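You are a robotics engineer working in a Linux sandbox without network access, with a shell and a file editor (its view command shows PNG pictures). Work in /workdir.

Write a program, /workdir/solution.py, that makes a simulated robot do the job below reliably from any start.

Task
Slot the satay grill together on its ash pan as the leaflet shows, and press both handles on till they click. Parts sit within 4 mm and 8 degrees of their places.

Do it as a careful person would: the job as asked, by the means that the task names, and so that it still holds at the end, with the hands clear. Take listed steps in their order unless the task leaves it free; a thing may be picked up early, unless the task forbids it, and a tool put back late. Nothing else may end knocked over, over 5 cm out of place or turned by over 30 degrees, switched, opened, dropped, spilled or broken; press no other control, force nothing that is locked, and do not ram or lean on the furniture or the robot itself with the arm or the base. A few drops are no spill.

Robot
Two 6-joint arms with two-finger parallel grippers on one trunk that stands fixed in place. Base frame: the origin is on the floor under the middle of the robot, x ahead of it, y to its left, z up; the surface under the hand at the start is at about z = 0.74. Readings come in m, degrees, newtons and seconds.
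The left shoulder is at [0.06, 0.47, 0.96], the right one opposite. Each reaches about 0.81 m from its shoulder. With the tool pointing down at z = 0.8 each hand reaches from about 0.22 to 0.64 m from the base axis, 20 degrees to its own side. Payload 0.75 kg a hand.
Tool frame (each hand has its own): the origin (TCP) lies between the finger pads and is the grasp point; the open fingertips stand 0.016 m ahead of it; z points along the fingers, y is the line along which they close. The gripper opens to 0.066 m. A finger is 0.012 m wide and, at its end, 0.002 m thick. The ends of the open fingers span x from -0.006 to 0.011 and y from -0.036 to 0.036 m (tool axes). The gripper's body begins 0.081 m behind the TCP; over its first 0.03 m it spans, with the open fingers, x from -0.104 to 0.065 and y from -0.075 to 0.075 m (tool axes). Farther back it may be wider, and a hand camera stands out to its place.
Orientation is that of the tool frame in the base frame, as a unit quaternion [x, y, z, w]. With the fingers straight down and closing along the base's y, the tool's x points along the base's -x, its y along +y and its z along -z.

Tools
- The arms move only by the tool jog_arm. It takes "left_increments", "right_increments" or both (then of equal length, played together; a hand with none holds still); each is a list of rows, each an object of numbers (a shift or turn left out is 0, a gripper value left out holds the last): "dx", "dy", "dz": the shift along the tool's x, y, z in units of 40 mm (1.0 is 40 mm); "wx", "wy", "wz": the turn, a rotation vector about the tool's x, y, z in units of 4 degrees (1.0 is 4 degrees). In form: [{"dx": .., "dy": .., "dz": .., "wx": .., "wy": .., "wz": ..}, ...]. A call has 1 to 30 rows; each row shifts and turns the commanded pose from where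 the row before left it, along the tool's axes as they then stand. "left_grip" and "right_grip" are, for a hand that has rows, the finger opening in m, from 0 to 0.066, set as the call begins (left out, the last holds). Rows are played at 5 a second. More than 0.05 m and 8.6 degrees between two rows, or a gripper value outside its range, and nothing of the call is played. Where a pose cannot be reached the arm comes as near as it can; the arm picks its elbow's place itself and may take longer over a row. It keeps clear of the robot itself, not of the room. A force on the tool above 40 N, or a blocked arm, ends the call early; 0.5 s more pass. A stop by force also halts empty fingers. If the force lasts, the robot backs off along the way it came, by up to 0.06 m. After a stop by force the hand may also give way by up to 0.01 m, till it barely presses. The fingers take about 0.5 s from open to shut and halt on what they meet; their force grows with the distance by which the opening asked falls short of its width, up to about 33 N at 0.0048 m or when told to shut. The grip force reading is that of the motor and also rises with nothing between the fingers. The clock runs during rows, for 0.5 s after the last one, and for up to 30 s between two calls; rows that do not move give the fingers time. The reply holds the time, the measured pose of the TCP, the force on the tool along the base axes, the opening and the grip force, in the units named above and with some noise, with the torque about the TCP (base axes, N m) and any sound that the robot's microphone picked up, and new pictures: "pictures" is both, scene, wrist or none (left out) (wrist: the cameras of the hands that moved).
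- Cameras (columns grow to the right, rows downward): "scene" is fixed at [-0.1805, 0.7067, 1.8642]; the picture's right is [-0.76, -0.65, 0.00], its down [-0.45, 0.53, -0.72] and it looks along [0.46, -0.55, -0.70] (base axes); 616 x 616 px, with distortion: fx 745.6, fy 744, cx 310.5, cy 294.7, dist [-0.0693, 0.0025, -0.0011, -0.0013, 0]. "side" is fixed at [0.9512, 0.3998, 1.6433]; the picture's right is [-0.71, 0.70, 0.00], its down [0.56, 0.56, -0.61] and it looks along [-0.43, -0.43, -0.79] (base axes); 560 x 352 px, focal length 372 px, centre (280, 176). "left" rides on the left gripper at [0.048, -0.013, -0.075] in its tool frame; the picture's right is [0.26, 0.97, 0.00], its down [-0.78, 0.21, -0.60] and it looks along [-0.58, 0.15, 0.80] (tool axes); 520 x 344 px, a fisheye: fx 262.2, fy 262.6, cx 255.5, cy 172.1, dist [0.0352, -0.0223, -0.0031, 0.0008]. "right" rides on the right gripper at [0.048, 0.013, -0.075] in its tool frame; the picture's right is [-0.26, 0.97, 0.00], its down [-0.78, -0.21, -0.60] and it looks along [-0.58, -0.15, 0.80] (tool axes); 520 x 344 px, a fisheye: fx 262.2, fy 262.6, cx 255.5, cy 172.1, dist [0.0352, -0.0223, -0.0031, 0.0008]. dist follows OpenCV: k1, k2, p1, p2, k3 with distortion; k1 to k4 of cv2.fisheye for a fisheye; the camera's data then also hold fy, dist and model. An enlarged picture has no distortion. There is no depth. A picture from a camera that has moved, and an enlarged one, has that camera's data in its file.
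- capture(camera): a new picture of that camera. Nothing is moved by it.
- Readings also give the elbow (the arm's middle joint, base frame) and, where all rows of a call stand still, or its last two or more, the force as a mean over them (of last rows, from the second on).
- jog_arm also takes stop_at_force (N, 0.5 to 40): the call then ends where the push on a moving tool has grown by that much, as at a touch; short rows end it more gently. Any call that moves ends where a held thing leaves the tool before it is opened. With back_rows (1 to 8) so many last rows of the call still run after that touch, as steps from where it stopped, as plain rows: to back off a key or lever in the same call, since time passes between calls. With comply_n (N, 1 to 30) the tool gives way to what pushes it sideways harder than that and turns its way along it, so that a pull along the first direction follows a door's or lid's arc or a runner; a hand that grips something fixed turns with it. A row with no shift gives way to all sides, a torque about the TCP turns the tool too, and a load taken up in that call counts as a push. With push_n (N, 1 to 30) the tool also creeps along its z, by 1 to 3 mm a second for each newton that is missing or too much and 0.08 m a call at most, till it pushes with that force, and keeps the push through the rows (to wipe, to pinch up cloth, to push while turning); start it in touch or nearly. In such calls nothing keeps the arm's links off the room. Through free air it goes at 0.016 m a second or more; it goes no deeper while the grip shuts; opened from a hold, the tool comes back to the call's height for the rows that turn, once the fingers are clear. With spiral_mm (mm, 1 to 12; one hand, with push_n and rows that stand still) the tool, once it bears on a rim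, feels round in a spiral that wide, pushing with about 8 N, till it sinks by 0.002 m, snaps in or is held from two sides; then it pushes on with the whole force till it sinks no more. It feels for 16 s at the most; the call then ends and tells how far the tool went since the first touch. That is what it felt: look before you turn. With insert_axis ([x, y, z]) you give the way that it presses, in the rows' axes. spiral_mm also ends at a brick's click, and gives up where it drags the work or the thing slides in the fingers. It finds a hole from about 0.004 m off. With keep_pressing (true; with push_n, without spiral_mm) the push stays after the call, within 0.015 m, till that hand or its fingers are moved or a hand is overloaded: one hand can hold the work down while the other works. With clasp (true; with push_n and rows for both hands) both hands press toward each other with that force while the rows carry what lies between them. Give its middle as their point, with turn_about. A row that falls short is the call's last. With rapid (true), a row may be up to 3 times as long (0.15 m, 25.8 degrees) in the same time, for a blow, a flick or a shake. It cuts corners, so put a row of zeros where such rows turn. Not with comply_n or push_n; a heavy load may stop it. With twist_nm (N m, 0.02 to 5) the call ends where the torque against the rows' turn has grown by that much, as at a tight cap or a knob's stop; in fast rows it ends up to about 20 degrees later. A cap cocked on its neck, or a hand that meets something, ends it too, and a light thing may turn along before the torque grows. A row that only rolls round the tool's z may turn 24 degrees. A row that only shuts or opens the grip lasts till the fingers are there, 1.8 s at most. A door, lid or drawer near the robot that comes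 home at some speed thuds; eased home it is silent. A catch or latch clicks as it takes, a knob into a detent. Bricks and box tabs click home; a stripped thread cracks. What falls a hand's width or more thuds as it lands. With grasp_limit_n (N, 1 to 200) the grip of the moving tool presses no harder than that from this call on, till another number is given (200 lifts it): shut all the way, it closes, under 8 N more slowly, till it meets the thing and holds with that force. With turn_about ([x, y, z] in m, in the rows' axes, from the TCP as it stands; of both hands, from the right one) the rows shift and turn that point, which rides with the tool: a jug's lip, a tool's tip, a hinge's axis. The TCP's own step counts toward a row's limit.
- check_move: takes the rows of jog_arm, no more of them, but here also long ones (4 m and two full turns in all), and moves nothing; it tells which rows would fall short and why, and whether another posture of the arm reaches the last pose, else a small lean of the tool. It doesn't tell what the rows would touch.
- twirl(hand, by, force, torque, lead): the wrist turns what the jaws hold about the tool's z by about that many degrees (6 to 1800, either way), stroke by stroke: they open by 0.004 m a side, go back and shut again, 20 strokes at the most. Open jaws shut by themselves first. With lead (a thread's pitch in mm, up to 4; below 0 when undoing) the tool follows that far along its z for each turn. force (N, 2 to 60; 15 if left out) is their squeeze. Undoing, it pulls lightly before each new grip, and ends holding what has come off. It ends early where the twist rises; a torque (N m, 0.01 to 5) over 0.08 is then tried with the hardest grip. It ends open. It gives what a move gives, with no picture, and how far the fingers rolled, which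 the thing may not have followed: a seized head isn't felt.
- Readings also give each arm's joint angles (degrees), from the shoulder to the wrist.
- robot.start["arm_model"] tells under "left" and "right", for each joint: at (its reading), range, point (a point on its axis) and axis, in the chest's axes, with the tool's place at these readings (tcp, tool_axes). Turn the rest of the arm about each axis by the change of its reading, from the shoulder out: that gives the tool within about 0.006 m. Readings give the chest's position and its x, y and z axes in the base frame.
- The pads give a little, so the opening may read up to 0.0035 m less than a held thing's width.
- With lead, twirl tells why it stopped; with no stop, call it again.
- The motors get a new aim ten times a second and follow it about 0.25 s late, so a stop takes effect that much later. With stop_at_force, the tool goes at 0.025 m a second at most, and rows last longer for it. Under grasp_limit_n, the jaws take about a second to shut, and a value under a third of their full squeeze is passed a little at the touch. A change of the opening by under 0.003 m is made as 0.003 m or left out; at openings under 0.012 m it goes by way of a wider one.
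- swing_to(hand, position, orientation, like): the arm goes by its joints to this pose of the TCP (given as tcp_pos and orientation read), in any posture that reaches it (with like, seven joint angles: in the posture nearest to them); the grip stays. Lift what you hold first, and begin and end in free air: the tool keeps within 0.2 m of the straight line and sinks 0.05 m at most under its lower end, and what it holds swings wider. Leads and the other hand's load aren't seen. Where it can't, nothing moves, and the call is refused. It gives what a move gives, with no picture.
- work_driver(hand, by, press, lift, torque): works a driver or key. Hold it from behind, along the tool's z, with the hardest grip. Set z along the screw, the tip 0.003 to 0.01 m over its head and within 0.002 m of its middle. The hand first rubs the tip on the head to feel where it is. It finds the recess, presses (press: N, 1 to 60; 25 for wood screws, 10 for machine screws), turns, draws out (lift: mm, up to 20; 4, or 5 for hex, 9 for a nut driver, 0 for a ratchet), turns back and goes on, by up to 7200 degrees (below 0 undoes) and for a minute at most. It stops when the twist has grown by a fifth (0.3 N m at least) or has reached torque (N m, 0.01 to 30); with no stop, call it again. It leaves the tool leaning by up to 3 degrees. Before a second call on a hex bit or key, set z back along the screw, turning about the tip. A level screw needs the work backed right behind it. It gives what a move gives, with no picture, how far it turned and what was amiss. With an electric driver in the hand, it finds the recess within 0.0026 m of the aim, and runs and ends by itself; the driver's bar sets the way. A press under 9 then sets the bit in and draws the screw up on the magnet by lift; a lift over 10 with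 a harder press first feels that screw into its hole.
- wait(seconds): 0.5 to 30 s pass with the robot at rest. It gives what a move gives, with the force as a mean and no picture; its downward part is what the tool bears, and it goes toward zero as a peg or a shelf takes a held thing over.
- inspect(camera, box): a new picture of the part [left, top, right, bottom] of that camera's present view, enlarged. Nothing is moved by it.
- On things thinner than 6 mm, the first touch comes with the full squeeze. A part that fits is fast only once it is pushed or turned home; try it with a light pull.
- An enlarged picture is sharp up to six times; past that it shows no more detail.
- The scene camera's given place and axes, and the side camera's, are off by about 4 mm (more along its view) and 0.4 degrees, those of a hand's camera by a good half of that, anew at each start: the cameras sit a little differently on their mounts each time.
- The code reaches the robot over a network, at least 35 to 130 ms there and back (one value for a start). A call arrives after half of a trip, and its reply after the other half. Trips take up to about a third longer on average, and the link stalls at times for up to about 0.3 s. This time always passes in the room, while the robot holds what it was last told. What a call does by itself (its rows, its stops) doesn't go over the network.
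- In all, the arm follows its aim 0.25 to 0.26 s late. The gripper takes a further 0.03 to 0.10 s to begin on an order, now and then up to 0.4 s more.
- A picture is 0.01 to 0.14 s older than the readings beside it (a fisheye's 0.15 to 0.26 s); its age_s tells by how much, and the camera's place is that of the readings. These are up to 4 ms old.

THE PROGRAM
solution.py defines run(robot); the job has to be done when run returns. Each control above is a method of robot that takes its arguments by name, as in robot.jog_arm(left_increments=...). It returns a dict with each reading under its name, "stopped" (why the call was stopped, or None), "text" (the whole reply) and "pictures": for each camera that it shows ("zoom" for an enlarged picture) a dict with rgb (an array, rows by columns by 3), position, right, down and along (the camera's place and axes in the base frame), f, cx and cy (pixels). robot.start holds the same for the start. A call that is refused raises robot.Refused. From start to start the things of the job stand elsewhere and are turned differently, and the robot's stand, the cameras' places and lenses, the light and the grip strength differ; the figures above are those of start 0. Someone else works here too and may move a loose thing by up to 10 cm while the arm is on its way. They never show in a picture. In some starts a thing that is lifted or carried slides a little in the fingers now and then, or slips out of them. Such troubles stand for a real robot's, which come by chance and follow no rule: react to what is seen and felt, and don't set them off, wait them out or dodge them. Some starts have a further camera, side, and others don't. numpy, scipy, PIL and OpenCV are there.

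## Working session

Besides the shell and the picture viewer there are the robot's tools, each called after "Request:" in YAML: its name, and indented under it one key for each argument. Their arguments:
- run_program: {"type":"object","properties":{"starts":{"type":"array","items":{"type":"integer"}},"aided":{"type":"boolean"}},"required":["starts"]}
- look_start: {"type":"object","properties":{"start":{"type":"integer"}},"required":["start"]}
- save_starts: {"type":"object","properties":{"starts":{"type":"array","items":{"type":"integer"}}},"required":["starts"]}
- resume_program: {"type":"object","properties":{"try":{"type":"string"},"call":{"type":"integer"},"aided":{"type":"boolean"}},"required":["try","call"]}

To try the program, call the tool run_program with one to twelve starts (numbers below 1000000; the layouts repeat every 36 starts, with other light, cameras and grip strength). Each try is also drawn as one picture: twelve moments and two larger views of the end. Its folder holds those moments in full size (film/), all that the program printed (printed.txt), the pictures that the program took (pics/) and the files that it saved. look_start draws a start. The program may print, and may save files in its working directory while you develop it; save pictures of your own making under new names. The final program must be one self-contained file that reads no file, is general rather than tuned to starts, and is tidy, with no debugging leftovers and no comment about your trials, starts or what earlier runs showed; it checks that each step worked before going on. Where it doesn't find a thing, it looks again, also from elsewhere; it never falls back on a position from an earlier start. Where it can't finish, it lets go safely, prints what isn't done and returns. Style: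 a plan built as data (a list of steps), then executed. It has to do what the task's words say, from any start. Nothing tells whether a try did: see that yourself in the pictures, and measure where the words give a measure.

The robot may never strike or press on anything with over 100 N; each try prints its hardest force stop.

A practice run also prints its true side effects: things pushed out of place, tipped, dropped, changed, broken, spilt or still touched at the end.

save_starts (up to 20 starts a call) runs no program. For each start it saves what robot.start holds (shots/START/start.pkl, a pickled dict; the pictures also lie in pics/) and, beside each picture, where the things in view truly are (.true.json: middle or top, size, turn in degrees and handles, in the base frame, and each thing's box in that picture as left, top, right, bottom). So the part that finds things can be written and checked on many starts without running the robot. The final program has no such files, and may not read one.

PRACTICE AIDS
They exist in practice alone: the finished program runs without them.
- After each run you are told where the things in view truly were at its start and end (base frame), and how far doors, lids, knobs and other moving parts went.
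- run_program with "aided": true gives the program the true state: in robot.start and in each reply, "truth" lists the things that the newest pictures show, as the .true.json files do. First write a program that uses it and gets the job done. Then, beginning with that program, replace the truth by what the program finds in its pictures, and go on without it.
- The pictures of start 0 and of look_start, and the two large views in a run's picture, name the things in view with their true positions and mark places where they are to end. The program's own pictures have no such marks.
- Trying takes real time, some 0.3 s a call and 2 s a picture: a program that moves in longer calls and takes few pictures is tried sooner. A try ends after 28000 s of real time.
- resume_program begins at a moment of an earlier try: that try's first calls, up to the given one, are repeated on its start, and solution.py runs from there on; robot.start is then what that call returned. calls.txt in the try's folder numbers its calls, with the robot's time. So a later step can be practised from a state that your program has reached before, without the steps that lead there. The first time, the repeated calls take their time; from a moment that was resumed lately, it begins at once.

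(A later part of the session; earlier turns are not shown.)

```bash
cd /workdir; grep -n "robot\b\|heard_click" src/*.py | cut -c1-190; cat dev/devrun.py
```

```text
src/20_shapes.py:15:    "robot": ((-1.35, -0.38, -0.05), (-1.35, -0.38, -0.05), (0.4, 0.15, 0.03)),
src/20_shapes.py:176:# The robot: the platform that bears its arms, a finger from its tip back, the gripper's body in
src/20_shapes.py:178:PLATFORM = Shape(robot=[block((-240, 190), about(0, 1240), (790, 836))])
src/20_shapes.py:184:FINGER_TIPS = {s: Shape(robot=np.array(loft(*FINGER[:2])) * (1, s, 1)) for s in SIGNS}
src/20_shapes.py:185:FINGER_ROOTS = {s: Shape(robot=np.array(loft(*FINGER[1:])) * (1, s, 1)) for s in SIGNS}
src/20_shapes.py:186:PALM = Shape(robot=[block((-22, 22), (-76, 76), (-110, -81)), block((-35, 30), (-28, 28), (-222, -110)),
src/20_shapes.py:188:FOREARM = Shape(robot=[block((-33, 33), (-33, 33), (-30, 320))])
src/20_shapes.py:189:UPPER_ARM = Shape(robot=[block((-25, 25), (-35, 35), (0, 270)), block((-25, 80), (-35, 35), (270, 325))])
src/35_finding.py:36:        depth = np.where(self.grown(np.isin(names, ("robot", "paper", "unknown")), 5), 0, hits.distance)
src/40_arm.py:60:    def __init__(self, robot, name):
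src/40_arm.py:61:        self.robot, self.name, self.side = robot, name, 1 if name == "left" else -1
src/40_arm.py:62:        start = robot.start
src/40_arm.py:73:        self.held, self.held_width, self.servo, self.still, self.heard_click = None, 0, Servo(), True, False
src/40_arm.py:220:        """Play commanded joint angles, one for each row. Tells whether the robot stopped short."""
src/40_arm.py:232:            self.read(self.robot.jog_arm(**{self.name + "_increments": rows[first:first + 30]}, **options))
src/40_arm.py:234:            self.heard_click |= bool(re.search("heard:.*(snap|click)", self.reply["text"]))
src/50_cell.py:19:    """The robot, the things in front of it, and the means to look at them and to move among them."""
src/50_cell.py:21:    def __init__(self, robot):
src/50_cell.py:22:        self.robot = robot
src/50_cell.py:23:        self.arms = [Arm(robot, name) for name in HANDS]
src/50_cell.py:25:                        for name, picture in robot.start["pictures"].items() if name not in HANDS}
src/50_cell.py:28:        self.lenses = {name: View(robot.start["pictures"][name], frame) for name, frame in self.cameras.items()}
src/50_cell.py:53:        return View(self.robot.capture(camera=camera)["pictures"][camera], self.cameras[camera])
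src/50_cell.py:63:        return View(self.robot.inspect(camera=camera, box=box)["pictures"]["zoom"], lens.frame)
src/78_descent.py:49:        Near full stretch the loops are made by tilting it. Tells whether the robot stopped short.
src/80_job.py:17:    def __init__(self, robot):
src/80_job.py:18:        self.cell, self.fitted = Cell(robot), {}
src/80_job.py:232:        descent, arm.heard_click = Descent(arm, shifted(hold.where, -lift), entry, inward), False
src/80_job.py:253:            if arrived and not looks or arm.heard_click or descent.height() < entry.drop:
src/80_job.py:334:        arm.heard_click = False
src/80_job.py:339:            if stopped or arm.heard_click or np.abs(sunk).max() > 8 * MM:
src/80_job.py:348:        if arms[0].heard_click and step.kind == "handle":
src/80_job.py:489:def run(robot):
src/80_job.py:490:    fitter = Fitter(robot)
# dev wrapper: exec'd after lib; logging + recording
_t0=time.time();_R=[None]
def log(*a):
    r=_R[0];print(f'[{len(r.log)-1 if r else 0} {time.time()-_t0:.0f}s]',*a,flush=True)
class Rec:
    def __init__(s,robot):
        s.r=robot;s.log=[('start',{},s.strip(robot.start))];s.start=robot.start;s.Refused=robot.Refused;_R[0]=s
    def strip(s,r):
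        d=dict(r);d['pictures']={k:{a:b for a,b in v.items() if a!='rgb'} for k,v in r.get('pictures',{}).items()};return d
    def __getattr__(s,n):
        if n.startswith('__'): raise AttributeError(n)
        f=getattr(s.r,n)
        def g(**k):
            t=time.time();r=f(**k);d=s.strip(r);d['wall']=time.time()-t;s.log.append((n,k,d));return r
        return g
    def save(s): pickle.dump(s.log,open('log.pkl','wb'))
def snap(name,views,bodies,wanted=None):
    if _R[0] is None: return
    ims=[overlay(v,bodies,1.25,wanted) for v in views];mont(ims,f'o{len(_R[0].log)-1:04d}_{name}.jpg'.replace(' ','_'),len(ims),650,0.75)
def wrap(main):
    def run(robot):
        import traceback
        r=Rec(robot)
        try: main(r)
        except Exception: traceback.print_exc(file=sys.stdout)
        r.save();print('\n'*3000)
    return run
class _P(pickle.Pickler):
    def persistent_id(s,o):
        if isinstance(o,Rec): return ('robot',)
        if isinstance(o,Shape): return ('shape',_shapes().index(o))
        if isinstance(o,np.ndarray) and o.ndim==3 and o.dtype==np.float32 and o.shape[2]==3 and o.shape[0]>300: return ('img',cv2.imencode('.png',o.astype(np.uint8))[1].tobytes())
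class _U(pickle.Unpickler):
    def persistent_load(s,p):
        return _R[0] if p[0]=='robot' else _shapes()[p[1]] if p[0]=='shape' else cv2.imdecode(np.frombuffer(p[1],np.uint8),1).astype('f')
def _shapes(): return [*SHAPES.values(),PAN,BOARD,TABLE,KEEP_OUT,*FINGER_TIPS.values(),*FINGER_ROOTS.values(),PALM,FOREARM,UPPER_ARM,LEAFLET,WALL,PLATFORM]
def dump(o,f):
    if _R[0] is None: return
    with open(f,'wb') as h:_P(h).dump(o)
def undump(f): return _U(open(f,'rb')).load()
def describe(entries):
    o=[]
    for t,r,c in entries:
        if isinstance(t,InHand): continue
        h=t.hold(r,c);T=h.where@h.grip;g=h.grip@pose(FINGERTIP*X)
        o.append(f"{h.arm.name[0]}#{r} c{t.costs[r,c]:.1f} lean{np.degrees(np.arccos(-T[2,2])):.0f} at({g[0,3]/MM:.0f},{g[2,3]/MM:.0f}) w{h.width/MM:.0f}/{h.opening/MM:.0f} s{h.arm.stretch(T)/MM:.0f} n{len(getattr(t,'openings',None) or t.found)}")
    return ' | '.join(o)
def job(robot,upto=99,state=None):
    if state:
        f=undump(state);n=int(state.split('_')[-1][:-4]);robot.log+=[robot.log[0]]*n;patch(f)
    else:
        f=Fitter(robot);f.prepare()
    for s in PLAN[:upto]:
        if s.name not in f.fitted: f.carry_out(s)
    dump(f,f'state_{len(robot.log)-1}.pkl');f.cell.withdraw();return f
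class Replay:
    """feeds the logged replies of a run, from call n on"""
    Refused=KeyError
    def __init__(s,run,n=0):
        s.L=pickle.load(open(f'/workdir/runs/{run}/log.pkl','rb'));s.n=n;s.run=run
        F={c:iter(sorted(glob.glob(f'/workdir/runs/{run}/pics/*_{c}.png'),key=lambda f:-int(os.path.basename(f).split('_')[0]))) for c in('left','right','scene','side','zoom')}
        for nm,k,d in s.L[::-1]:
            for c,p in d['pictures'].items():
                if 'file' not in p: p['file']=next(F[c],None)
        s.start=s.get(n)
    def get(s,n):
        d=dict(s.L[n][2]);d['pictures']={c:dict(p,rgb=cv2.imread(p['file'])[:,:,::-1].copy()) for c,p in d['pictures'].items() if p['file']};return d
    def __getattr__(s,nm):
        if nm.startswith('__'): raise AttributeError(nm)
        def g(**k):
            s.n+=1
            if s.n>=len(s.L) or s.L[s.n][0]!=nm: raise SystemExit(f'replay ends at {s.n}')
            return s.get(s.n)
        return g
def log_reply(a):
    x=[l[:260] for l in a.reply['text'].split('\n') if l and not l.startswith(('left_','right_','left joints','right joints','chest','t:','stops so far'))]
    if x: log('REPLY',x,a.reply[a.name+'_force'])
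def patch(f):
    c=f.cell;f.__dict__.setdefault('clicked',set());f.__dict__.setdefault('draws',0);c.board.kind='kitting board'
    if not hasattr(c,'table'):
        c.table=c.furniture[0];c.table.attach(None)
        for t in c.furniture[1:]+[c.leaflet]: t.attach(c.table)
    for a in c.arms: a.__dict__.setdefault('heard_click',False);a.__dict__.setdefault('failures',[]);f.__dict__.setdefault('tried',None)
    if not hasattr(c,'furniture'): c.furniture=[Frame(pose(),c.board,s,traced=False) for s in (TABLE,WALL,KEEP_OUT)];f.origin=None

    if not any(t.shape is PLATFORM for t in c.furniture): c.furniture.append(Frame(pose(),shape=PLATFORM,traced=False))
```

```bash
cd /workdir; cat src/50_cell.py src/78_descent.py
```

```text
# --------------------------------------------------------------------- the work place

def tool_pose(place, heading=0, lean=0, spin=0):
    """The tool pointing down, leant forward towards a heading, and spun about its own axis."""
    return pose(place, turn(Z, heading) @ turn(Y, 180 - lean) @ turn(Z, spin))


# Hand poses for the calibration: along the board, height, heading, lean, spin and opening.
SURVEY = [(0.25, 0.22, 0, 0, 0, 0.066), (0.22, 0.20, 45, 5, 45, 0.04), (0.14, 0.20, 85, 30, 100, 0.02),
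          (0.05, 0.20, 50, 40, 150, 0.066), (0.08, 0.19, 0, 30, 70, 0.03), (0.06, 0.19, 30, 10, -10, 0.066)]
# Poses of a hand's camera that show the origin a little above the picture's middle, clear of the fingers.
VIEWPOINTS = np.array([tool_pose((0, 0, 0), heading, lean, spin) @ pose(-distance * Z) @ turned(X, -10)
                       for heading in range(0, 360, 20) for lean in (10, 28, 45, 62)
                       for spin in range(0, 360, 45) for distance in (0.21, 0.28, 0.36)])
FIXED_DOUBT, HAND_DOUBT = spread(0.7, 0.01), spread(1.5, 0.3)


class Cell:
    """The robot, the things in front of it, and the means to look at them and to move among them."""

    def __init__(self, robot):
        self.robot = robot
        self.arms = [Arm(robot, name) for name in HANDS]
        self.cameras = {name: Frame(camera_pose(picture), doubt=spread(5, 0.4))
                        for name, picture in robot.start["pictures"].items() if name not in HANDS}
        self.fixed_cameras = list(self.cameras)
        self.cameras.update({arm.name: arm.camera for arm in self.arms})
        self.lenses = {name: View(robot.start["pictures"][name], frame) for name, frame in self.cameras.items()}
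        self.board = Frame(pose((0.5, 0, BOARD_TOP)), shape=BOARD, kind="kitting board")
        self.pan = Frame(pose((*np.multiply(NEST, MM), 0)), self.board, PAN)
        self.table = Frame(pose(), self.board, TABLE, traced=False)
        self.furniture = [self.table, Frame(pose(), shape=PLATFORM, traced=False)]
        self.furniture += [Frame(pose(), self.table, shape, traced=False) for shape in (WALL, KEEP_OUT)]
        self.leaflet = Frame(pose((0.19, 0, TABLE.high[2])), self.table, LEAFLET, traced=False)
        self.parts = [Frame(pose((x * MM, y * MM, 0), turn(Z, yaw)), self.board, SHAPES[kind], kind=kind)
                      for kind, x, y, yaw in RACKS]

    def other(self, arm):
        return self.arms[1 - self.arms.index(arm)]

    def things(self):
        return [self.board, self.pan, self.leaflet] + self.furniture + self.parts

    def limbs(self):
        return [body for arm in self.arms for body in arm.gripper + arm.links]

    def bodies(self):
        return self.things() + self.limbs()

    # Pictures.

    def picture(self, camera):
        return View(self.robot.capture(camera=camera)["pictures"][camera], self.cameras[camera])

    def close_up(self, camera, centre, radius):
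        """An enlarged picture of the ball around centre, cut from inside the camera's view."""
        lens = self.lenses[camera]
        half = lens.focal[0] * np.arctan(radius / np.linalg.norm(centre - lens.frame.pose[:3, 3]))
        half = np.clip(half, lens.size[0] / 12, lens.size[1] * (0.42 if lens.fisheye else 0.49))
        room = lens.size / 2 * (np.array([0.75, 0.9]) if lens.fisheye else 1) - half
        middle = np.clip(lens.project(centre), lens.size / 2 - room, lens.size / 2 + room)
        box = np.r_[middle - half, middle + half].astype(int).tolist()
        return View(self.robot.inspect(camera=camera, box=box)["pictures"]["zoom"], lens.frame)

    def look(self, arms, centre, radius):
        """Pictures of the ball around centre from these hands and from the fixed cameras."""
        for arm in arms:
            if not arm.still:
                arm.rest()
        views = [self.picture(arm.name) if np.linalg.norm(arm.camera.pose[:3, 3] - centre) < 1.6 * radius or arm.held
                 else self.close_up(arm.name, centre, radius) for arm in arms]
        fixed = [self.close_up(name, centre, radius).frozen([], FIXED_DOUBT) for name in self.fixed_cameras]
        self.check_board(fixed)
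        return views + fixed

    def check_board(self, views):
        """Follow the board if the fixed cameras show that it has been pushed."""
        before, scores = self.board.local, []
        for millimetres, degrees in ((0.7, 0.05), (8, 1)):
            self.board.local, self.board.doubt = before, level_doubt(before, millimetres, degrees, 0.01, 0.01)
            scores.append(fit(views, self.bodies(), [self.board], [self.board, self.pan]))
        self.board.local = before
        if scores[1] > 1.4 * scores[0] + 10:
            self.follow_board([before])

    def board_views(self, camera):
        return [self.close_up(camera, apply(self.board.pose, (0, y, 0.02)), 0.2) for y in (-0.28, 0, 0.28)]

    def follow_board(self, guesses):
        """Measure by the fixed cameras where the board has slid to, starting from each of these poses."""
        views = [view.frozen([], FIXED_DOUBT) for name in self.fixed_cameras for view in self.board_views(name)]
        found = []
        for T in guesses:
            self.board.local, self.board.doubt = T, level_doubt(T, 6, 0.8, 0.01, 0.01)
            score = fit(views, self.bodies(), [self.board], [self.board, self.pan], guesses=60)
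            found.append((score, self.board.local))
        self.board.local = best(found)
        log('BOARD AT', mmdeg(untwist(inverse(self.table.pose) @ self.board.pose)), [round(f[0]) for f in found])

    def measure(self, views, arms, doubts):
        """Fit these hands, and the things whose doubts are given, to fresh views."""
        lenses = [view.frame for view in views if view.frame.parent is None]
        doubts = {**doubts, **{arm.hand: arm.doubt() for arm in arms}, **{frame: FIXED_DOUBT for frame in lenses}}
        for frame, doubt in doubts.items():
            frame.doubt = doubt
        for arm in arms:
            arm.hand.local = arm.modelled(arm.joints, arm.errors)
        fit(views, self.bodies(), list(doubts), guesses=24, rounds=4)
        for arm, view in zip(arms, views):
            if arm.trim is None and view.match > 0.6 and view.seen > 40:
                arm.calibrate()
            arm.believe_sighting()

    # Calibration.

    def find_board(self):
        """Find the board in the fixed cameras, then set those cameras right by it."""
        views, found = [self.picture(name) for name in self.fixed_cameras], []
        for x, y in itertools.product(np.arange(0.40, 0.65, 0.04), np.arange(-0.18, 0.16, 0.04)):
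            self.board.local, self.board.doubt = pose((x, y, BOARD_TOP)), spread((15, 15, 1), (0.2, 0.2, 2))
            found.append((fit(views[:1], self.bodies(), [self.board], guesses=4), self.board.local))
        T = best(found)
        self.board.local = pose((*T[:2, 3], BOARD_TOP), turn(Z, np.arctan2(T[1, 0], T[0, 0]) / DEG))
        for name, view in zip(self.fixed_cameras, views):
            view.frame.doubt = spread(10, 0.6)
            fit([view], self.bodies(), [view.frame], self.things(), guesses=30)
        if views[0].match < 0.4:
            raise Trouble("the kitting board is not in sight")
        for name, view in zip(self.fixed_cameras, views):
            closer = self.board_views(name)
            view.frame.doubt = spread(4, 0.2)
            fit(closer, self.bodies(), [view.frame], self.things())
            log('fixed camera', name, [(round(v.seen), round(v.match, 2)) for v in [view] + closer])
        self.table.attach(None)
        self.find_leaflet(views)

    def find_leaflet(self, views):
        """Find where the leaflet stands behind the board, so as to keep clear of it."""
        others, found = [body for body in self.bodies() if body is not self.leaflet], []
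        for x, y in itertools.product((0.2, 0.25), np.arange(-0.16, 0.17, 0.04)):
            trial = Frame(pose((x, y, TABLE.high[2])), self.table, LEAFLET, spread((20, 20, 2), (0.2, 0.5, 6)))
            found.append((fit(views, others + [trial], [trial]), trial.local))
        self.leaflet.local = best(found)
        log('leaflet', mmdeg(untwist(self.leaflet.local)))

    def calibrate(self, arm):
        """Learn the camera's seat from the fingers, and the arm's errors from views of the board."""
        shots = []
        for y, height, heading, lean, spin, opening in SURVEY:
            place = apply(self.board.pose, (-0.08, arm.side * y, height))
            tool = tool_pose(place, -arm.side * heading, lean, -arm.side * spin)
            tries = (shifted(tool, share * (arm.shoulder - place) * (1, 1, 0)) for share in np.arange(0, 0.5, 0.02))
            self.travel(arm, arm.joints_for(next(T for T in tries if arm.stretch(T) < 0.57)), grip=opening)
            shots.append((arm.joints, arm.opening, self.picture(arm.name)))
        arm.seat_camera(shots)

        def sight(shot):
            arm.joints, opening, view = shot
            arm.posture(arm.joints, opening)
            arm.hand.doubt = arm.doubt() + spread(1.5, 0.3)
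            return fit([view], self.bodies(), [arm.hand], self.things(), guesses=60, rounds=5)

        for shot in sorted(shots, key=sight, reverse=True):
            sight(shot)
            log('  sight', round(shot[2].seen), round(shot[2].match, 2), mmdeg(untwist(inverse(arm.modelled(arm.joints, arm.errors)) @ arm.hand.local)))
            if shot[2].match > 0.55:
                arm.calibrate()
        arm.read(arm.reply)
        log('errors', arm.errors[:6], mmdeg(arm.errors[6:12]), mmdeg(arm.errors[12:]))
        if len(arm.sightings) < 3:
            raise Trouble(f"the {arm.name} hand's camera does not make out the board")

    # Moving among the things.

    def room(self, arm, q, opening=None, ignore=(), enough=0.03):
        """The clearance that the arm and its load would have at these joint angles."""
        other = self.other(arm)
        movers = arm.gripper + arm.links + ([arm.held] if arm.held else [])
        arm.posture(q, arm.opening if opening is None else opening)
        others = [b for b in self.things() + other.gripper + other.links if b not in movers and b not in ignore]
        least = clearance([b for b in movers if b not in ignore], others, enough)
        arm.posture(arm.joints, arm.opening)
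        return least

    def route(self, arm, goal):
        """Rows of joint angles that lead to the goal clear of everything, or None."""
        ends = [(arm.chain(q)[-1], self.room(arm, q)) for q in (arm.joints, goal)]
        if ends[1][1] < 0:
            return None

        def clear(q, margin):
            T = arm.chain(q)[-1]
            needed = min([margin] + [room - MM + 0.1 * max(gap(T, end)[0] - 0.03, 0) for end, room in ends])
            return self.room(arm, q, enough=margin + MM) >= needed

        @functools.cache
        def leg(a, b, margin):
            a, b = np.array(a), np.array(b)
            marks = [arm.chain(a + (b - a) * share)[-1] for share in np.linspace(0, 1, 7)]
            rows = 6 * max(max(np.divide(gap(A, B), (0.042, 7.5))) for A, B in zip(marks, marks[1:]))
            path = list(arm.tacked(a, [a + (b - a) * share for share in eased(rows)])) if rows > 1e-6 else []
            free = all(clear(q, margin) and clear((q + last) / 2, margin) for q, last in zip(path, [a] + path))
            return path if free else None

        def lifts(q):
            """Joint angles with a bent elbow that raise the hand more and more, by the shoulder or straight up."""
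            swung = [arm.bent(q) + np.array([0, -1, 0, 0, 0.3, 0]) * angle for angle in (7, 15, 28)]
            risen = [arm.bent(arm.solve(shifted(arm.chain(q)[-1], height * Z))) for height in (0.05, 0.11, 0.18)]
            raised = [np.clip(r, *JOINT_RANGE.T) for pair in zip(swung, risen) for r in pair]
            return [tuple(r) for r in [arm.bent(q)] + raised]

        outs, ins = lifts(arm.joints), lifts(goal)
        pairs = sorted(itertools.product(range(len(outs)), repeat=2), key=sum)
        detours = [[]] if gap(ends[0][0], ends[1][0])[0] < 0.06 and abs(goal[0] - arm.joints[0]) < 4 else []
        detours += [[outs[i], *via, ins[j]] for via in ([], [(*RESTING[:5], goal[5])]) for i, j in pairs]
        for margin, detour in itertools.product((0.025, 0.012), detours):
            stations = [tuple(arm.joints), *detour, tuple(goal)]
            legs = [(a, b, margin) for a, b in zip(stations, stations[1:])]
            if all(leg(*part) is not None for part in legs[-1:] + legs):
                return [q for part in legs for q in leg(*part)] or [goal]
        return None

    def make_way(self, arm):
        """Bring an arm to rest if it has a free way there. Tells whether it has moved."""
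        path = np.abs(arm.joints - RESTING)[:3].max() > 5 and self.route(arm, np.r_[RESTING[:5], arm.joints[5]])
        if path:
            arm.trim = None
            arm.follow(path)
        return bool(path)

    def travel(self, arm, goal, **options):
        """Go to joint angles through free air; the arms make way for each other if they have to."""
        path = self.route(arm, goal)
        for mover in (self.other(arm), arm, self.other(arm)):
            if path is None and self.make_way(mover):
                path = self.route(arm, goal)
        if path is None:
            raise Trouble(f"the {arm.name} arm finds no free way")
        arm.trim = None
        if arm.follow(path, **options):
            raise Trouble(f"the {arm.name} arm is held up")
        log('travel', arm.name, len(path), 'err', arm.joints - goal)

    def withdraw(self):
        """Bring the empty hands out of the way."""
        for arm in self.arms:
            if not arm.held and np.abs(arm.joints - RESTING)[:5].max() > 5:
                self.travel(arm, np.r_[RESTING[:5], arm.joints[5]])

    def glide(self, arm, goal, pace, within, tries, free=True):
        """Move straight, at about pace metres a row, till the tool is within so much of its goal."""
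        for _ in range(tries):
            arm.follow(arm.line(goal, pace), free)
            distance, angle = gap(arm.hand.pose, goal)
            log('glide', arm.name, 'miss %.2f mm %.2f deg' % (distance / MM, angle))
            if distance < within and angle < 600 * within:
                break

    def aim_camera(self, arm, points, dislike, postures=()):
        """Bring an arm's camera to where it sees these points, from a direction that is little disliked.

        The arm keeps clear of the given postures of the other one. Tells whether it found such a place.
        """
        other, centre = self.other(arm), (points.min(0) + points.max(0)) / 2
        eyes = np.concatenate([pose(centre) @ VIEWPOINTS, [arm.camera.pose]])
        tools, offsets = eyes @ inverse(arm.camera.local), eyes[:, :3, 3] - centre
        joints = arm.joints_for(tools)
        costs = (arm.strain(tools) + 8 * np.linalg.norm(offsets, axis=1) + dislike(unit(offsets))
                 + np.sqrt(np.abs(joints - arm.joints).max(1) / 150))
        found = []
        for k in np.argsort(costs)[:300]:
            if len(found) > 30 or found and costs[k] > min(found)[0] + 0.2:
                break
            rooms = []
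            for q in [*postures, other.joints]:
                other.posture(q, other.opening)
                rooms.append(self.room(arm, joints[k], WIDE_OPEN) if min(rooms, default=1) >= 0.03 else 0)
            if min(rooms) >= 0.03:
                arm.posture(joints[k], WIDE_OPEN)
                found.append((costs[k] + 6 * (1 - visible(self.lenses[arm.name], self.bodies(), points).mean()), k))
                arm.posture(arm.joints, arm.opening)
        choice = next((k for _, k in sorted(found)[:4] if not other.held or self.route(arm, joints[k])), None)
        log('aim', arm.name, min(found, default=None), len(found), offsets[choice] if choice is not None else None)
        if choice is not None and (choice < len(VIEWPOINTS) or arm.opening < WIDE_OPEN - 4 * MM):
            self.travel(arm, joints[choice])
            if arm.opening < WIDE_OPEN - 4 * MM:
                arm.rest(2, grip=WIDE_OPEN)
        return choice is not None


# ----------------------------------------------------------------------- letting down

class Descent:
    """Lets the part in a hand down between its guides. Heights are in millimetres above the goal."""

    def __init__(self, arm, goal, entry, inward=0 * Y):
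        self.arm, self.part, self.goal, self.entry, self.inward = arm, arm.held, goal, entry, inward
        self.bias, self.width, self.sweep = np.zeros(6), arm.opening, np.array(entry.wiggle, float)

    def height(self):
        return (self.part.pose - self.goal)[2, 3] / MM

    def station(self, height):
        """Where the part is to be at a height. Near full stretch it swerves by leaning a little."""
        plain, grip = shifted(self.goal, height * MM * Z), inverse(self.part.local)
        T = shifted(plain, np.interp(height, *zip(*self.entry.swerve)) * MM * self.inward)
        stretch = self.arm.stretch(plain @ grip)
        leaning = self.arm.leant_to(T @ grip, stretch, 0.9 * (stretch > EASY_REACH)) @ self.part.local
        return pose(T[:3, 3], leaning[:3, :3])

    def tool(self, height):
        return self.station(height) @ twist(self.bias) @ inverse(self.part.local)

    def line_up(self):
        """Bring the part right over its guides. Each try comes from above, so that no joint sticks."""
        arm, height = self.arm, self.entry.height + 5
        for attempt in range(5):
            above = self.tool(height + 7)
            path = arm.line(above, 0.007) + arm.line(self.tool(height), 0.004, above)
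            arm.follow(path, free=attempt == 0)
            miss = untwist(inverse(self.station(height)) @ self.part.pose)
            log('  line', mmdeg(miss))
            across = abs(miss[1]) + abs(miss[5]) * self.part.shape.high[0]
            if np.hypot(miss[0], across) < 1.5 * MM and abs(miss[2]) < 3.5 * MM:
                return
            self.bias -= miss * (0.7, 0.7, 0.4, 0.5, 0.5, 0.7) * (attempt > 0)

    def pried(self):
        """Tells whether the part hangs on one side, so that it twists the fingers apart."""
        return self.arm.opening > self.width + 1.1 * MM

    def caught(self, height):
        log('  down', round(height), mmdeg(untwist(inverse(self.goal) @ self.part.pose)), self.arm.reply[self.arm.name + '_force'])
        return self.height() > max(height, 0) + 2.2

    def wiggle(self, height, size):
        """Move the part in small loops round its line while it bears on an edge.

        Near full stretch the loops are made by tilting it. Tells whether the robot stopped short.
        """
        arm, grip, middle = self.arm, inverse(self.part.local), self.tool(height - size)
        nudges = np.array([twist(e) for e in np.sqrt(spread((1, 1, 2), 0.3))])
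        q = arm.joints_for(middle)
        rates = arm.joints_for(middle @ self.part.local @ nudges @ grip) - q
        if q[2] < STRAIGHT_ELBOW:
            rates = rates - rates[:, 1:3] @ np.linalg.pinv(rates[2:, 1:3]) @ rates[2:]
        phases = np.linspace(0, 4 * np.pi, 27)[1:]
        drift = (self.part.pose - self.station(height))[:2, 3] @ self.goal[:2, :2] / MM
        loops = size * np.c_[np.cos(phases), np.sin(phases)] * self.sweep - np.clip(0.7 * drift, -2.5, 2.5)
        return arm.follow(q + np.minimum(1.6 * np.sin(phases / 4), 1)[:, None] * loops @ rates[:2], free=False)

    def lower(self, floor):
        """Go down to a height, and wiggle the part where it catches. Tells whether it got there."""
        for height in [h for h in self.entry.checks if floor + 2 < h < self.height()] + [floor]:
            if self.arm.follow(self.arm.line(self.tool(height), 0.004), free=False) or self.pried():
                return False
            sizes = [1.5, 1]
            while self.caught(height):
                if not sizes or self.pried() or self.wiggle(height, sizes.pop()):
                    return False
        return True

    def relieve(self, wholly):
        """Lift the part off what it has caught on, or wholly out of its guides."""
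        rise = max(self.entry.height + 10 - self.height(), 10) if wholly or self.pried() else 10
        self.arm.follow(self.arm.line(shifted(self.arm.hand.pose, rise * MM * Z), 0.005), free=False)
```

```bash
cd /workdir; python3 - <<'E'
L=[l.split() for l in open('runs/045_start7069/calls.txt') if l[0].isdigit()]
s=''.join({'jog_arm':'j','capture':'C','inspect':'i'}.get(l[3],'?') for l in L)
for k in range(600,900,100): print(k,s[k:k+100])
print([l for l in L if len(l)>4][:8])
E
head -3 runs/045_start7069/calls.txt; ls runs/045_start7069/pics | wc -l; ls runs/045_start7069/pics | head -4
```

```text
600 CiiijjjjjCiiijjiiijjjjjjjjjjjjjCiijjiiijjjjjjjjjjjjCiijjiiijjjjjjjjjjjjjCiijjiiijjjjjjjjjjjjCiijjiii
700 jjjjjjjjjjjjCiijjiiijjjjjjjjjjjjjCiijjiiijjjjjjjjjjjjjCiijjiiijjjjjjjjjjjjjCiijjiiijjjjjjjjjjjjCiijj
800 iiijjjjjjjjjjjjCiijjjiiijjjjjjjjjjjCiijjiiijjjjjjjjjjjjCiijjiiijjjjjjjjjjjjCiijjiiijjjjjjjjjjjjjCiij
[]
1 5.5 s jog_arm
2 7.3 s jog_arm
3 7.4 s capture
870
000_left.json
000_left.png
000_right.json
000_right.png
```

```bash
cd /workdir; python3 - <<'E'
L=[l.split() for l in open('runs/045_start7069/calls.txt') if l[0].isdigit()]
s=''.join({'jog_arm':'j','capture':'C','inspect':'i'}.get(l[3],'?') for l in L)
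print(520,s[520:640])
for l in L[575:640]: print(l[0],l[1],l[3][:3],end=' | ')
E
```

```text
520 CiijjjjjjjjjjjCiiijjjjjjjCiiijjCiijjjjjjjjjCiiijjjjjjCiiijjCiijjjjjjjjjCiiijjjjjCiiijjjjjCiiijjiiijjjjjjjjjjjjjCiijjiiij
576 932.0 ins | 577 932.2 ins | 578 940.1 jog | 579 941.0 jog | 580 941.1 cap | 581 941.3 ins | 582 941.4 ins | 583 942.9 jog | 584 944.7 jog | 585 946.6 jog | 586 948.0 jog | 587 949.9 jog | 588 954.9 jog | 589 955.8 jog | 590 957.2 jog | 591 958.2 jog | 592 958.4 cap | 593 958.5 ins | 594 958.6 ins | 595 958.8 ins | 596 961.5 jog | 597 963.7 jog | 598 965.6 jog | 599 967.2 jog | 600 968.1 jog | 601 968.2 cap | 602 968.4 ins | 603 968.5 ins | 604 968.6 ins | 605 970.4 jog | 606 971.5 jog | 607 972.7 jog | 608 975.0 jog | 609 975.8 jog | 610 976.0 cap | 611 976.1 ins | 612 976.2 ins | 613 976.4 ins | 614 983.2 jog | 615 984.1 jog | 616 984.2 ins | 617 984.3 ins | 618 984.5 ins | 619 986.1 jog | 620 987.9 jog | 621 990.0 jog | 622 991.2 jog | 623 992.4 jog | 624 993.7 jog | 625 994.9 jog | 626 996.2 jog | 627 997.4 jog | 628 998.8 jog | 629 999.8 jog | 630 1001.7 jog | 631 1002.8 jog | 632 1002.9 cap | 633 1003.1 ins | 634 1003.2 ins | 635 1004.5 jog | 636 1005.4 jog | 637 1005.5 ins | 638 1005.6 ins | 639 1005.8 ins | 640 1007.3 jog | 
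```

```bash
cd /workdir; cat dev/ed.py | head -20; grep -c "press 8 " runs/0[24]*/printed.txt | awk -F: '{s+=$2} END {print s}'; grep -h "  press" runs/0[24]*/printed.txt | awk '{print $4}' | sort -n | uniq -c; grep -n "press 3[26]" runs/0[24]*/printed.txt | head -20; grep -n "not seen where" runs/0[24]*/printed.txt | grep TROUBLE | head -20
```

```text
def sub(f,a,b,n=1):
    import glob
    if '/' not in f: f=glob.glob(f'/workdir/src/{f}*')[0]
    s=open(f).read(); assert a in s,(f,a); open(f,'w').write(s.replace(a,b,n))
def cut(f,a,b,new):
    import glob
    f=glob.glob(f'/workdir/src/{f}*')[0];s=open(f).read();i=s.index(a);j=s.index(b,i) if b else len(s);open(f,'w').write(s[:i]+new+s[j:])
168
    168 8
     92 12
     41 16
     12 20
      5 24
      2 28
      2 32
      1 36
runs/022_start15/printed.txt:506:[870 2099s]   press 32 [-5.3   7.4  -3.07] [-5.6, 5.8, -0.3]
runs/022_start15/printed.txt:522:[901 2152s]   press 32 [-5.09  4.79 -1.15] [5.7, -5.2, 37.7]
runs/022_start15/printed.txt:524:[902 2154s]   press 36 [-5.14  4.99 -0.5 ] [0.0, -0.3, 1.7]
runs/043_start71/printed.txt:14:[663 87s] TROUBLE the bar is not seen where it was
```

```bash
cd /workdir; sed -n 95,261p src/30_vision.py; sed -n 1,30p src/20_shapes.py
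```

```text
    return hits


def visible(view, bodies, points):
    """Which of these points a view shows, with nothing in front of them."""
    eye = view.frame.pose[:3, 3]
    hits = cast(bodies + view.blinds, eye, unit(points - eye))
    return view.shows(view.project(points), 12) & (hits.distance > np.linalg.norm(points - eye, axis=1) - 6 * MM)


def outline(view, body, spacing):
    """Points on the edges of a body that face the camera, about spacing pixels apart."""
    shape, T, eye = body.shape, body.pose, view.frame.pose[:3, 3]
    facing = np.einsum("nij,nj->ni", shape.sides, apply(inverse(T), eye) - shape.point) > 0
    k = np.flatnonzero(facing.any(1))
    point = apply(T, shape.point[k])
    pixel = view.project(point)
    along = view.project(point + shape.step[k] @ T[:3, :3].T) - pixel
    pitch = np.linalg.norm(along, axis=1) + 1e-6
    keep = view.shows(pixel, 5) & (shape.index[k] % np.ceil(spacing / pitch) == 0) & (shape.room[k] * pitch > 1.8)
    return shape.edge[k[keep]], point[keep], pixel[keep], unit(along[keep])[:, ::-1] * (1, -1)


def trace(view, bodies, wanted, spacing=7):
    """The model's edges that should show in a view, with the step in colour to expect at each."""
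    eye = view.frame.pose[:3, 3]
    outlines = [outline(view, body, spacing) for body in wanted]
    body = np.repeat([bodies.index(b) for b in wanted], [len(o[0]) for o in outlines])
    if not len(body):
        return None
    edge, point, pixel, across = map(np.concatenate, zip(*outlines))
    probes = pixel[:, None] + across[:, None] * np.array([-3, -0.8, 0.8, 3])[:, None]
    hits = Hits(*(a.reshape(len(body), 4, *a.shape[1:]) for a in cast(bodies + view.blinds, eye, view.rays(probes))))
    distance = np.linalg.norm(point - eye, axis=1)
    scale = view.focal[0] / distance
    ahead = (distance[:, None] - hits.distance[:, 1:3]) / (1.5 * MM + 4 / scale)[:, None]
    own = hits.body[:, 1:3] == body[:, None]
    in_sight = (own & (ahead > -4)).any(1) & (ahead < np.where(own, 2, 1)).all(1)
    tints = UPRIGHT[hits.material] + np.maximum(hits.normal[..., 2:], 0) * (LEVEL - UPRIGHT)[hits.material]
    step = tints[:, 2] - tints[:, 1]
    stray = np.hypot(STRAYS[hits.material[:, 1]], STRAYS[hits.material[:, 2]])
    crease = hits.material[:, 1] == hits.material[:, 2]
    stray[crease] *= 0.7
    strength = np.linalg.norm(step, axis=1)
    clutter = np.linalg.norm(tints[:, [0, 3]] - tints[:, 1:3], axis=2).max(1)
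    weight = np.where(crease, 0.4, 1.0) * np.where(clutter > 0.1, 0.4, 1.0)
    keep = in_sight & (strength > 0.13) & (clutter < 0.7 * strength)
    slope = np.stack([((view.project(point + 1e-5 * a) - pixel) * across).sum(1) / 1e-5 for a in (X, Y, Z)], 1)
    traces = Traces(body, edge + 1000 * body, point, slope, pixel, across, scale, step, stray, weight)
    return Traces(*(a[keep] for a in traces)) if keep.any() else None


def search(view, traces, reach, count=5):
    """For each traced point, the likeliest edges in the picture across it: offsets and merits."""
    offsets = np.arange(-int(reach.max()) - 3, int(reach.max()) + 4)
    line = traces.pixel[:, None] + traces.across[:, None] * offsets[:, None]
    along = traces.across[:, None, ::-1] * (1, -1)
    profile = sum(view.colours(line + t * along) for t in (-1.3, 0, 1.3)) / 3
    slope = np.linalg.norm(profile[:, 2:] - profile[:, :-2], axis=2)
    before, here, after = slope[:, :-2], slope[:, 1:-1], slope[:, 2:]
    place = offsets[2:-2] + 0.5 * (after - before) / np.maximum(2 * here - before - after, 1e-6)
    tints = tint(profile)
    step = tints[:, 4:] - tints[:, :-4]
    place += 0.2 * np.clip(step[..., 0], -1.5, 1.5)
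    expected = 0.9 * traces.step[:, None]
    misfit = ((step - expected) ** 2 / (traces.stray[:, None] ** 2 + (0.2 * expected) ** 2)).sum(2)
    size = np.linalg.norm(step, axis=2) / np.maximum(0.12, 0.3 * np.linalg.norm(expected, axis=2))
    merit = np.exp(-0.3 * misfit) * size ** 4 / (1 + size ** 4) * here ** 2 / (here ** 2 + 36)
    merit *= (here > before) & (here >= after) & (np.abs(place) <= reach[:, None]) & view.shows(line[:, 2:-2], 2)
    tops = np.argsort(-merit, 1)[:, :count]
    merit = np.take_along_axis(merit, tops, 1)
    return np.where(merit > 0, np.take_along_axis(place, tops, 1), 0), merit


class Evidence:
    """Edges found near the model's in some views, and how these shift as the free frames move."""

    def __init__(self, views, bodies, free, covariance, wanted):
        self.bodies, columns = bodies, []
        for number, view in enumerate(views):
            riders = view.frame.lineage()
            signs = np.array([[int(f in b.lineage()) - int(f in riders) for f in free] for b in bodies])
            moving = [b for b, s in zip(bodies, signs) if b in wanted and s.any()]
            traces = trace(view, bodies, moving) if moving else None
            if traces is None:
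                continue
            J = np.hstack([signs[traces.body, k, None] * np.c_[
                traces.slope @ T[:3, :3], np.cross(traces.point - T[:3, 3], traces.slope) @ T[:3, :3]]
                for k, T in enumerate(f.pose for f in free)])
            noise = np.hypot(0.45, 0.2 * MM * traces.scale)
            reach = np.minimum(3 * np.sqrt(((J @ covariance) * J).sum(1)) + 2 + 3 * noise, 70)
            _, group, size = np.unique(traces.edge, return_inverse=True, return_counts=True)
            weight = traces.weight / (1 + size[group] / 6)
            columns.append((J, *search(view, traces, reach), noise, weight, traces.body, np.full(len(J), number)))
        if not columns:
            columns = [(np.zeros((0, 6 * len(free))), *np.zeros((2, 0, 5)), *np.zeros((4, 0)))]
        self.J, self.offset, self.merit, self.noise, self.weight, self.body, self.view = \
            map(np.concatenate, zip(*columns))

    def support(self, motion, blur):
        miss = self.offset - (self.J @ motion)[:, None]
        return self.merit * np.exp(-0.5 * miss ** 2 / (2 * self.noise ** 2 + blur ** 2)[:, None])

    def settle(self, motion, centre, information, blurs):
        """Climb from a motion to the nearest best one. Gives its score, it, and its information."""
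        for blur in blurs:
            support = 12 * self.support(motion, blur)
            share = support / (1 + support.sum(1, keepdims=True))
            weight = self.weight / (self.noise ** 2 + blur ** 2)
            total = information + (self.J.T * (weight * share.sum(1))) @ self.J
            motion = np.linalg.solve(total, information @ centre + self.J.T @ (weight * (share * self.offset).sum(1)))
        score = self.weight @ np.log1p(12 * self.support(motion, blurs[-1]).max(1))
        return score - 0.5 * (motion - centre) @ information @ (motion - centre), motion, total

    def agreement(self, motion, chosen):
        """How much edge should show among the chosen points, and the share of it that does."""
        weight = self.weight[chosen]
        found = np.minimum(self.support(motion, 0.5)[chosen].max(1) / 0.25, 1)
        return weight.sum(), float(weight @ found / max(weight.sum(), 1e-6))


def fit(views, bodies, free, wanted=None, guesses=12, rounds=3):
    """Move the free frames, within their doubt, till the edges of the wanted bodies match the views."""
    wanted = [b for b in (bodies if wanted is None else wanted) if b.traced]
    origins = [f.local for f in free]
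    prior = block_diag(*(f.doubt for f in free))
    information, covariance = np.linalg.inv(prior), prior
    random = np.random.default_rng(0)
    for stage in range(rounds):
        evidence = Evidence(views, bodies, free, covariance, wanted)
        centre = np.concatenate([untwist(inverse(f.local) @ T) for f, T in zip(free, origins)])
        sway = np.sqrt(np.median(np.r_[((evidence.J @ covariance) * evidence.J).sum(1), 1]))
        starts = [(np.zeros(len(centre)), min(sway, 12))]
        if stage == 0:
            draws = random.standard_normal((guesses, len(centre))) @ np.linalg.cholesky(prior).T
            starts += [(draw, min(sway / 2, 8)) for draw in draws]
        tries = [evidence.settle(start, centre, information, np.geomspace(max(blur, 1), 0.7, 8))
                 for start, blur in starts]
        score, motion, total = evidence.settle(max(tries, key=lambda t: t[0])[1], centre, information, [0.5, 0, 0])
        for frame, part in zip(free, motion.reshape(-1, 6)):
            frame.local = frame.local @ twist(part)
        posterior = np.linalg.inv(total)
        covariance = 2 * posterior + 0.01 * prior
        if np.abs(evidence.J @ motion).max(initial=0) < 4:
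            break
    for k, frame in enumerate(free):
        frame.doubt = posterior[6 * k:6 * k + 6, 6 * k:6 * k + 6]
    for body in wanted:
        body.seen, body.match = evidence.agreement(motion, evidence.body == bodies.index(body))
    for k, view in enumerate(views):
        view.seen, view.match = evidence.agreement(motion, evidence.view == k)
    return score


def refit(views, bodies, part, starts, **effort):
    """Fit a part from some starts, each a bonus, a pose on its parent and a doubt, and keep the best outcome."""
    found = []
    for bonus, part.local, part.doubt in starts:
        found.append((bonus + fit(views, bodies, [part], [part], **effort), (part.local, part.seen, part.match)))
    part.local, part.seen, part.match = best(found)


def camera_pose(picture):
    axes = np.array([picture["right"], picture["down"], picture["along"]]).T
    return pose(picture["position"], Rotation.from_matrix(axes).as_matrix())


# ----------------------------------------------------------------------------- shapes

# How each material looks beside the board's top, as log brightness and two log hues:
# on upright faces, on faces that look up, and how far these stray.
MATERIALS = {
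    "unknown": ((0.0, -0.25, -0.03), (0.0, -0.25, -0.03), (0.9, 0.3, 0.08)),
    "table": ((-0.6, 0.1, -0.04), (0.0, -0.12, -0.07), (0.2, 0.08, 0.02)),
    "board": ((-0.6, 0.11, -0.02), (0.0, 0.0, 0.0), (0.25, 0.08, 0.02)),
    "paper": ((0.3, -0.4, -0.04), (0.4, -0.4, -0.04), (0.3, 0.12, 0.03)),
    "wood": ((-0.9, 0.42, -0.03), (-0.6, 0.25, -0.07), (0.3, 0.18, 0.03)),
    "steel": ((-1.1, -0.33, -0.04), (-0.7, -0.48, -0.05), (0.45, 0.13, 0.03)),
    "black": ((-1.5, 0.0, -0.02), (-1.0, -0.32, -0.06), (0.45, 0.2, 0.04)),
    "bright": ((-0.35, 0.0, 0.0), (0.2, -0.4, -0.05), (0.5, 0.13, 0.03)),
    "blue": ((-0.65, -0.62, 0.0), (-0.35, -0.8, -0.01), (0.35, 0.18, 0.04)),
    "robot": ((-1.35, -0.38, -0.05), (-1.35, -0.38, -0.05), (0.4, 0.15, 0.03)),
}
FACES = np.array([[0, 1, 3, 2], [4, 6, 7, 5], [0, 4, 5, 1], [2, 3, 7, 6], [0, 2, 6, 4], [1, 5, 7, 3]])
EDGES = [(i, j, *sorted(set(FACES[i]) & set(FACES[j])))
         for i, j in itertools.combinations(range(6), 2) if i // 2 != j // 2]


class Shape:
    """A solid made of convex six-sided pieces, with points strung along its outer edges."""

    def __init__(self, **pieces):
        self.material = np.array([list(MATERIALS).index(m) for m, ps in pieces.items() for _ in ps])
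        self.corners = np.array([p for ps in pieces.values() for p in ps], float) * MM
        quads = self.corners[:, FACES]
        normal = unit(np.cross(quads[:, :, 2] - quads[:, :, 0], quads[:, :, 3] - quads[:, :, 1]))
        outward = quads.mean(2) - self.corners.mean(1)[:, None]
```

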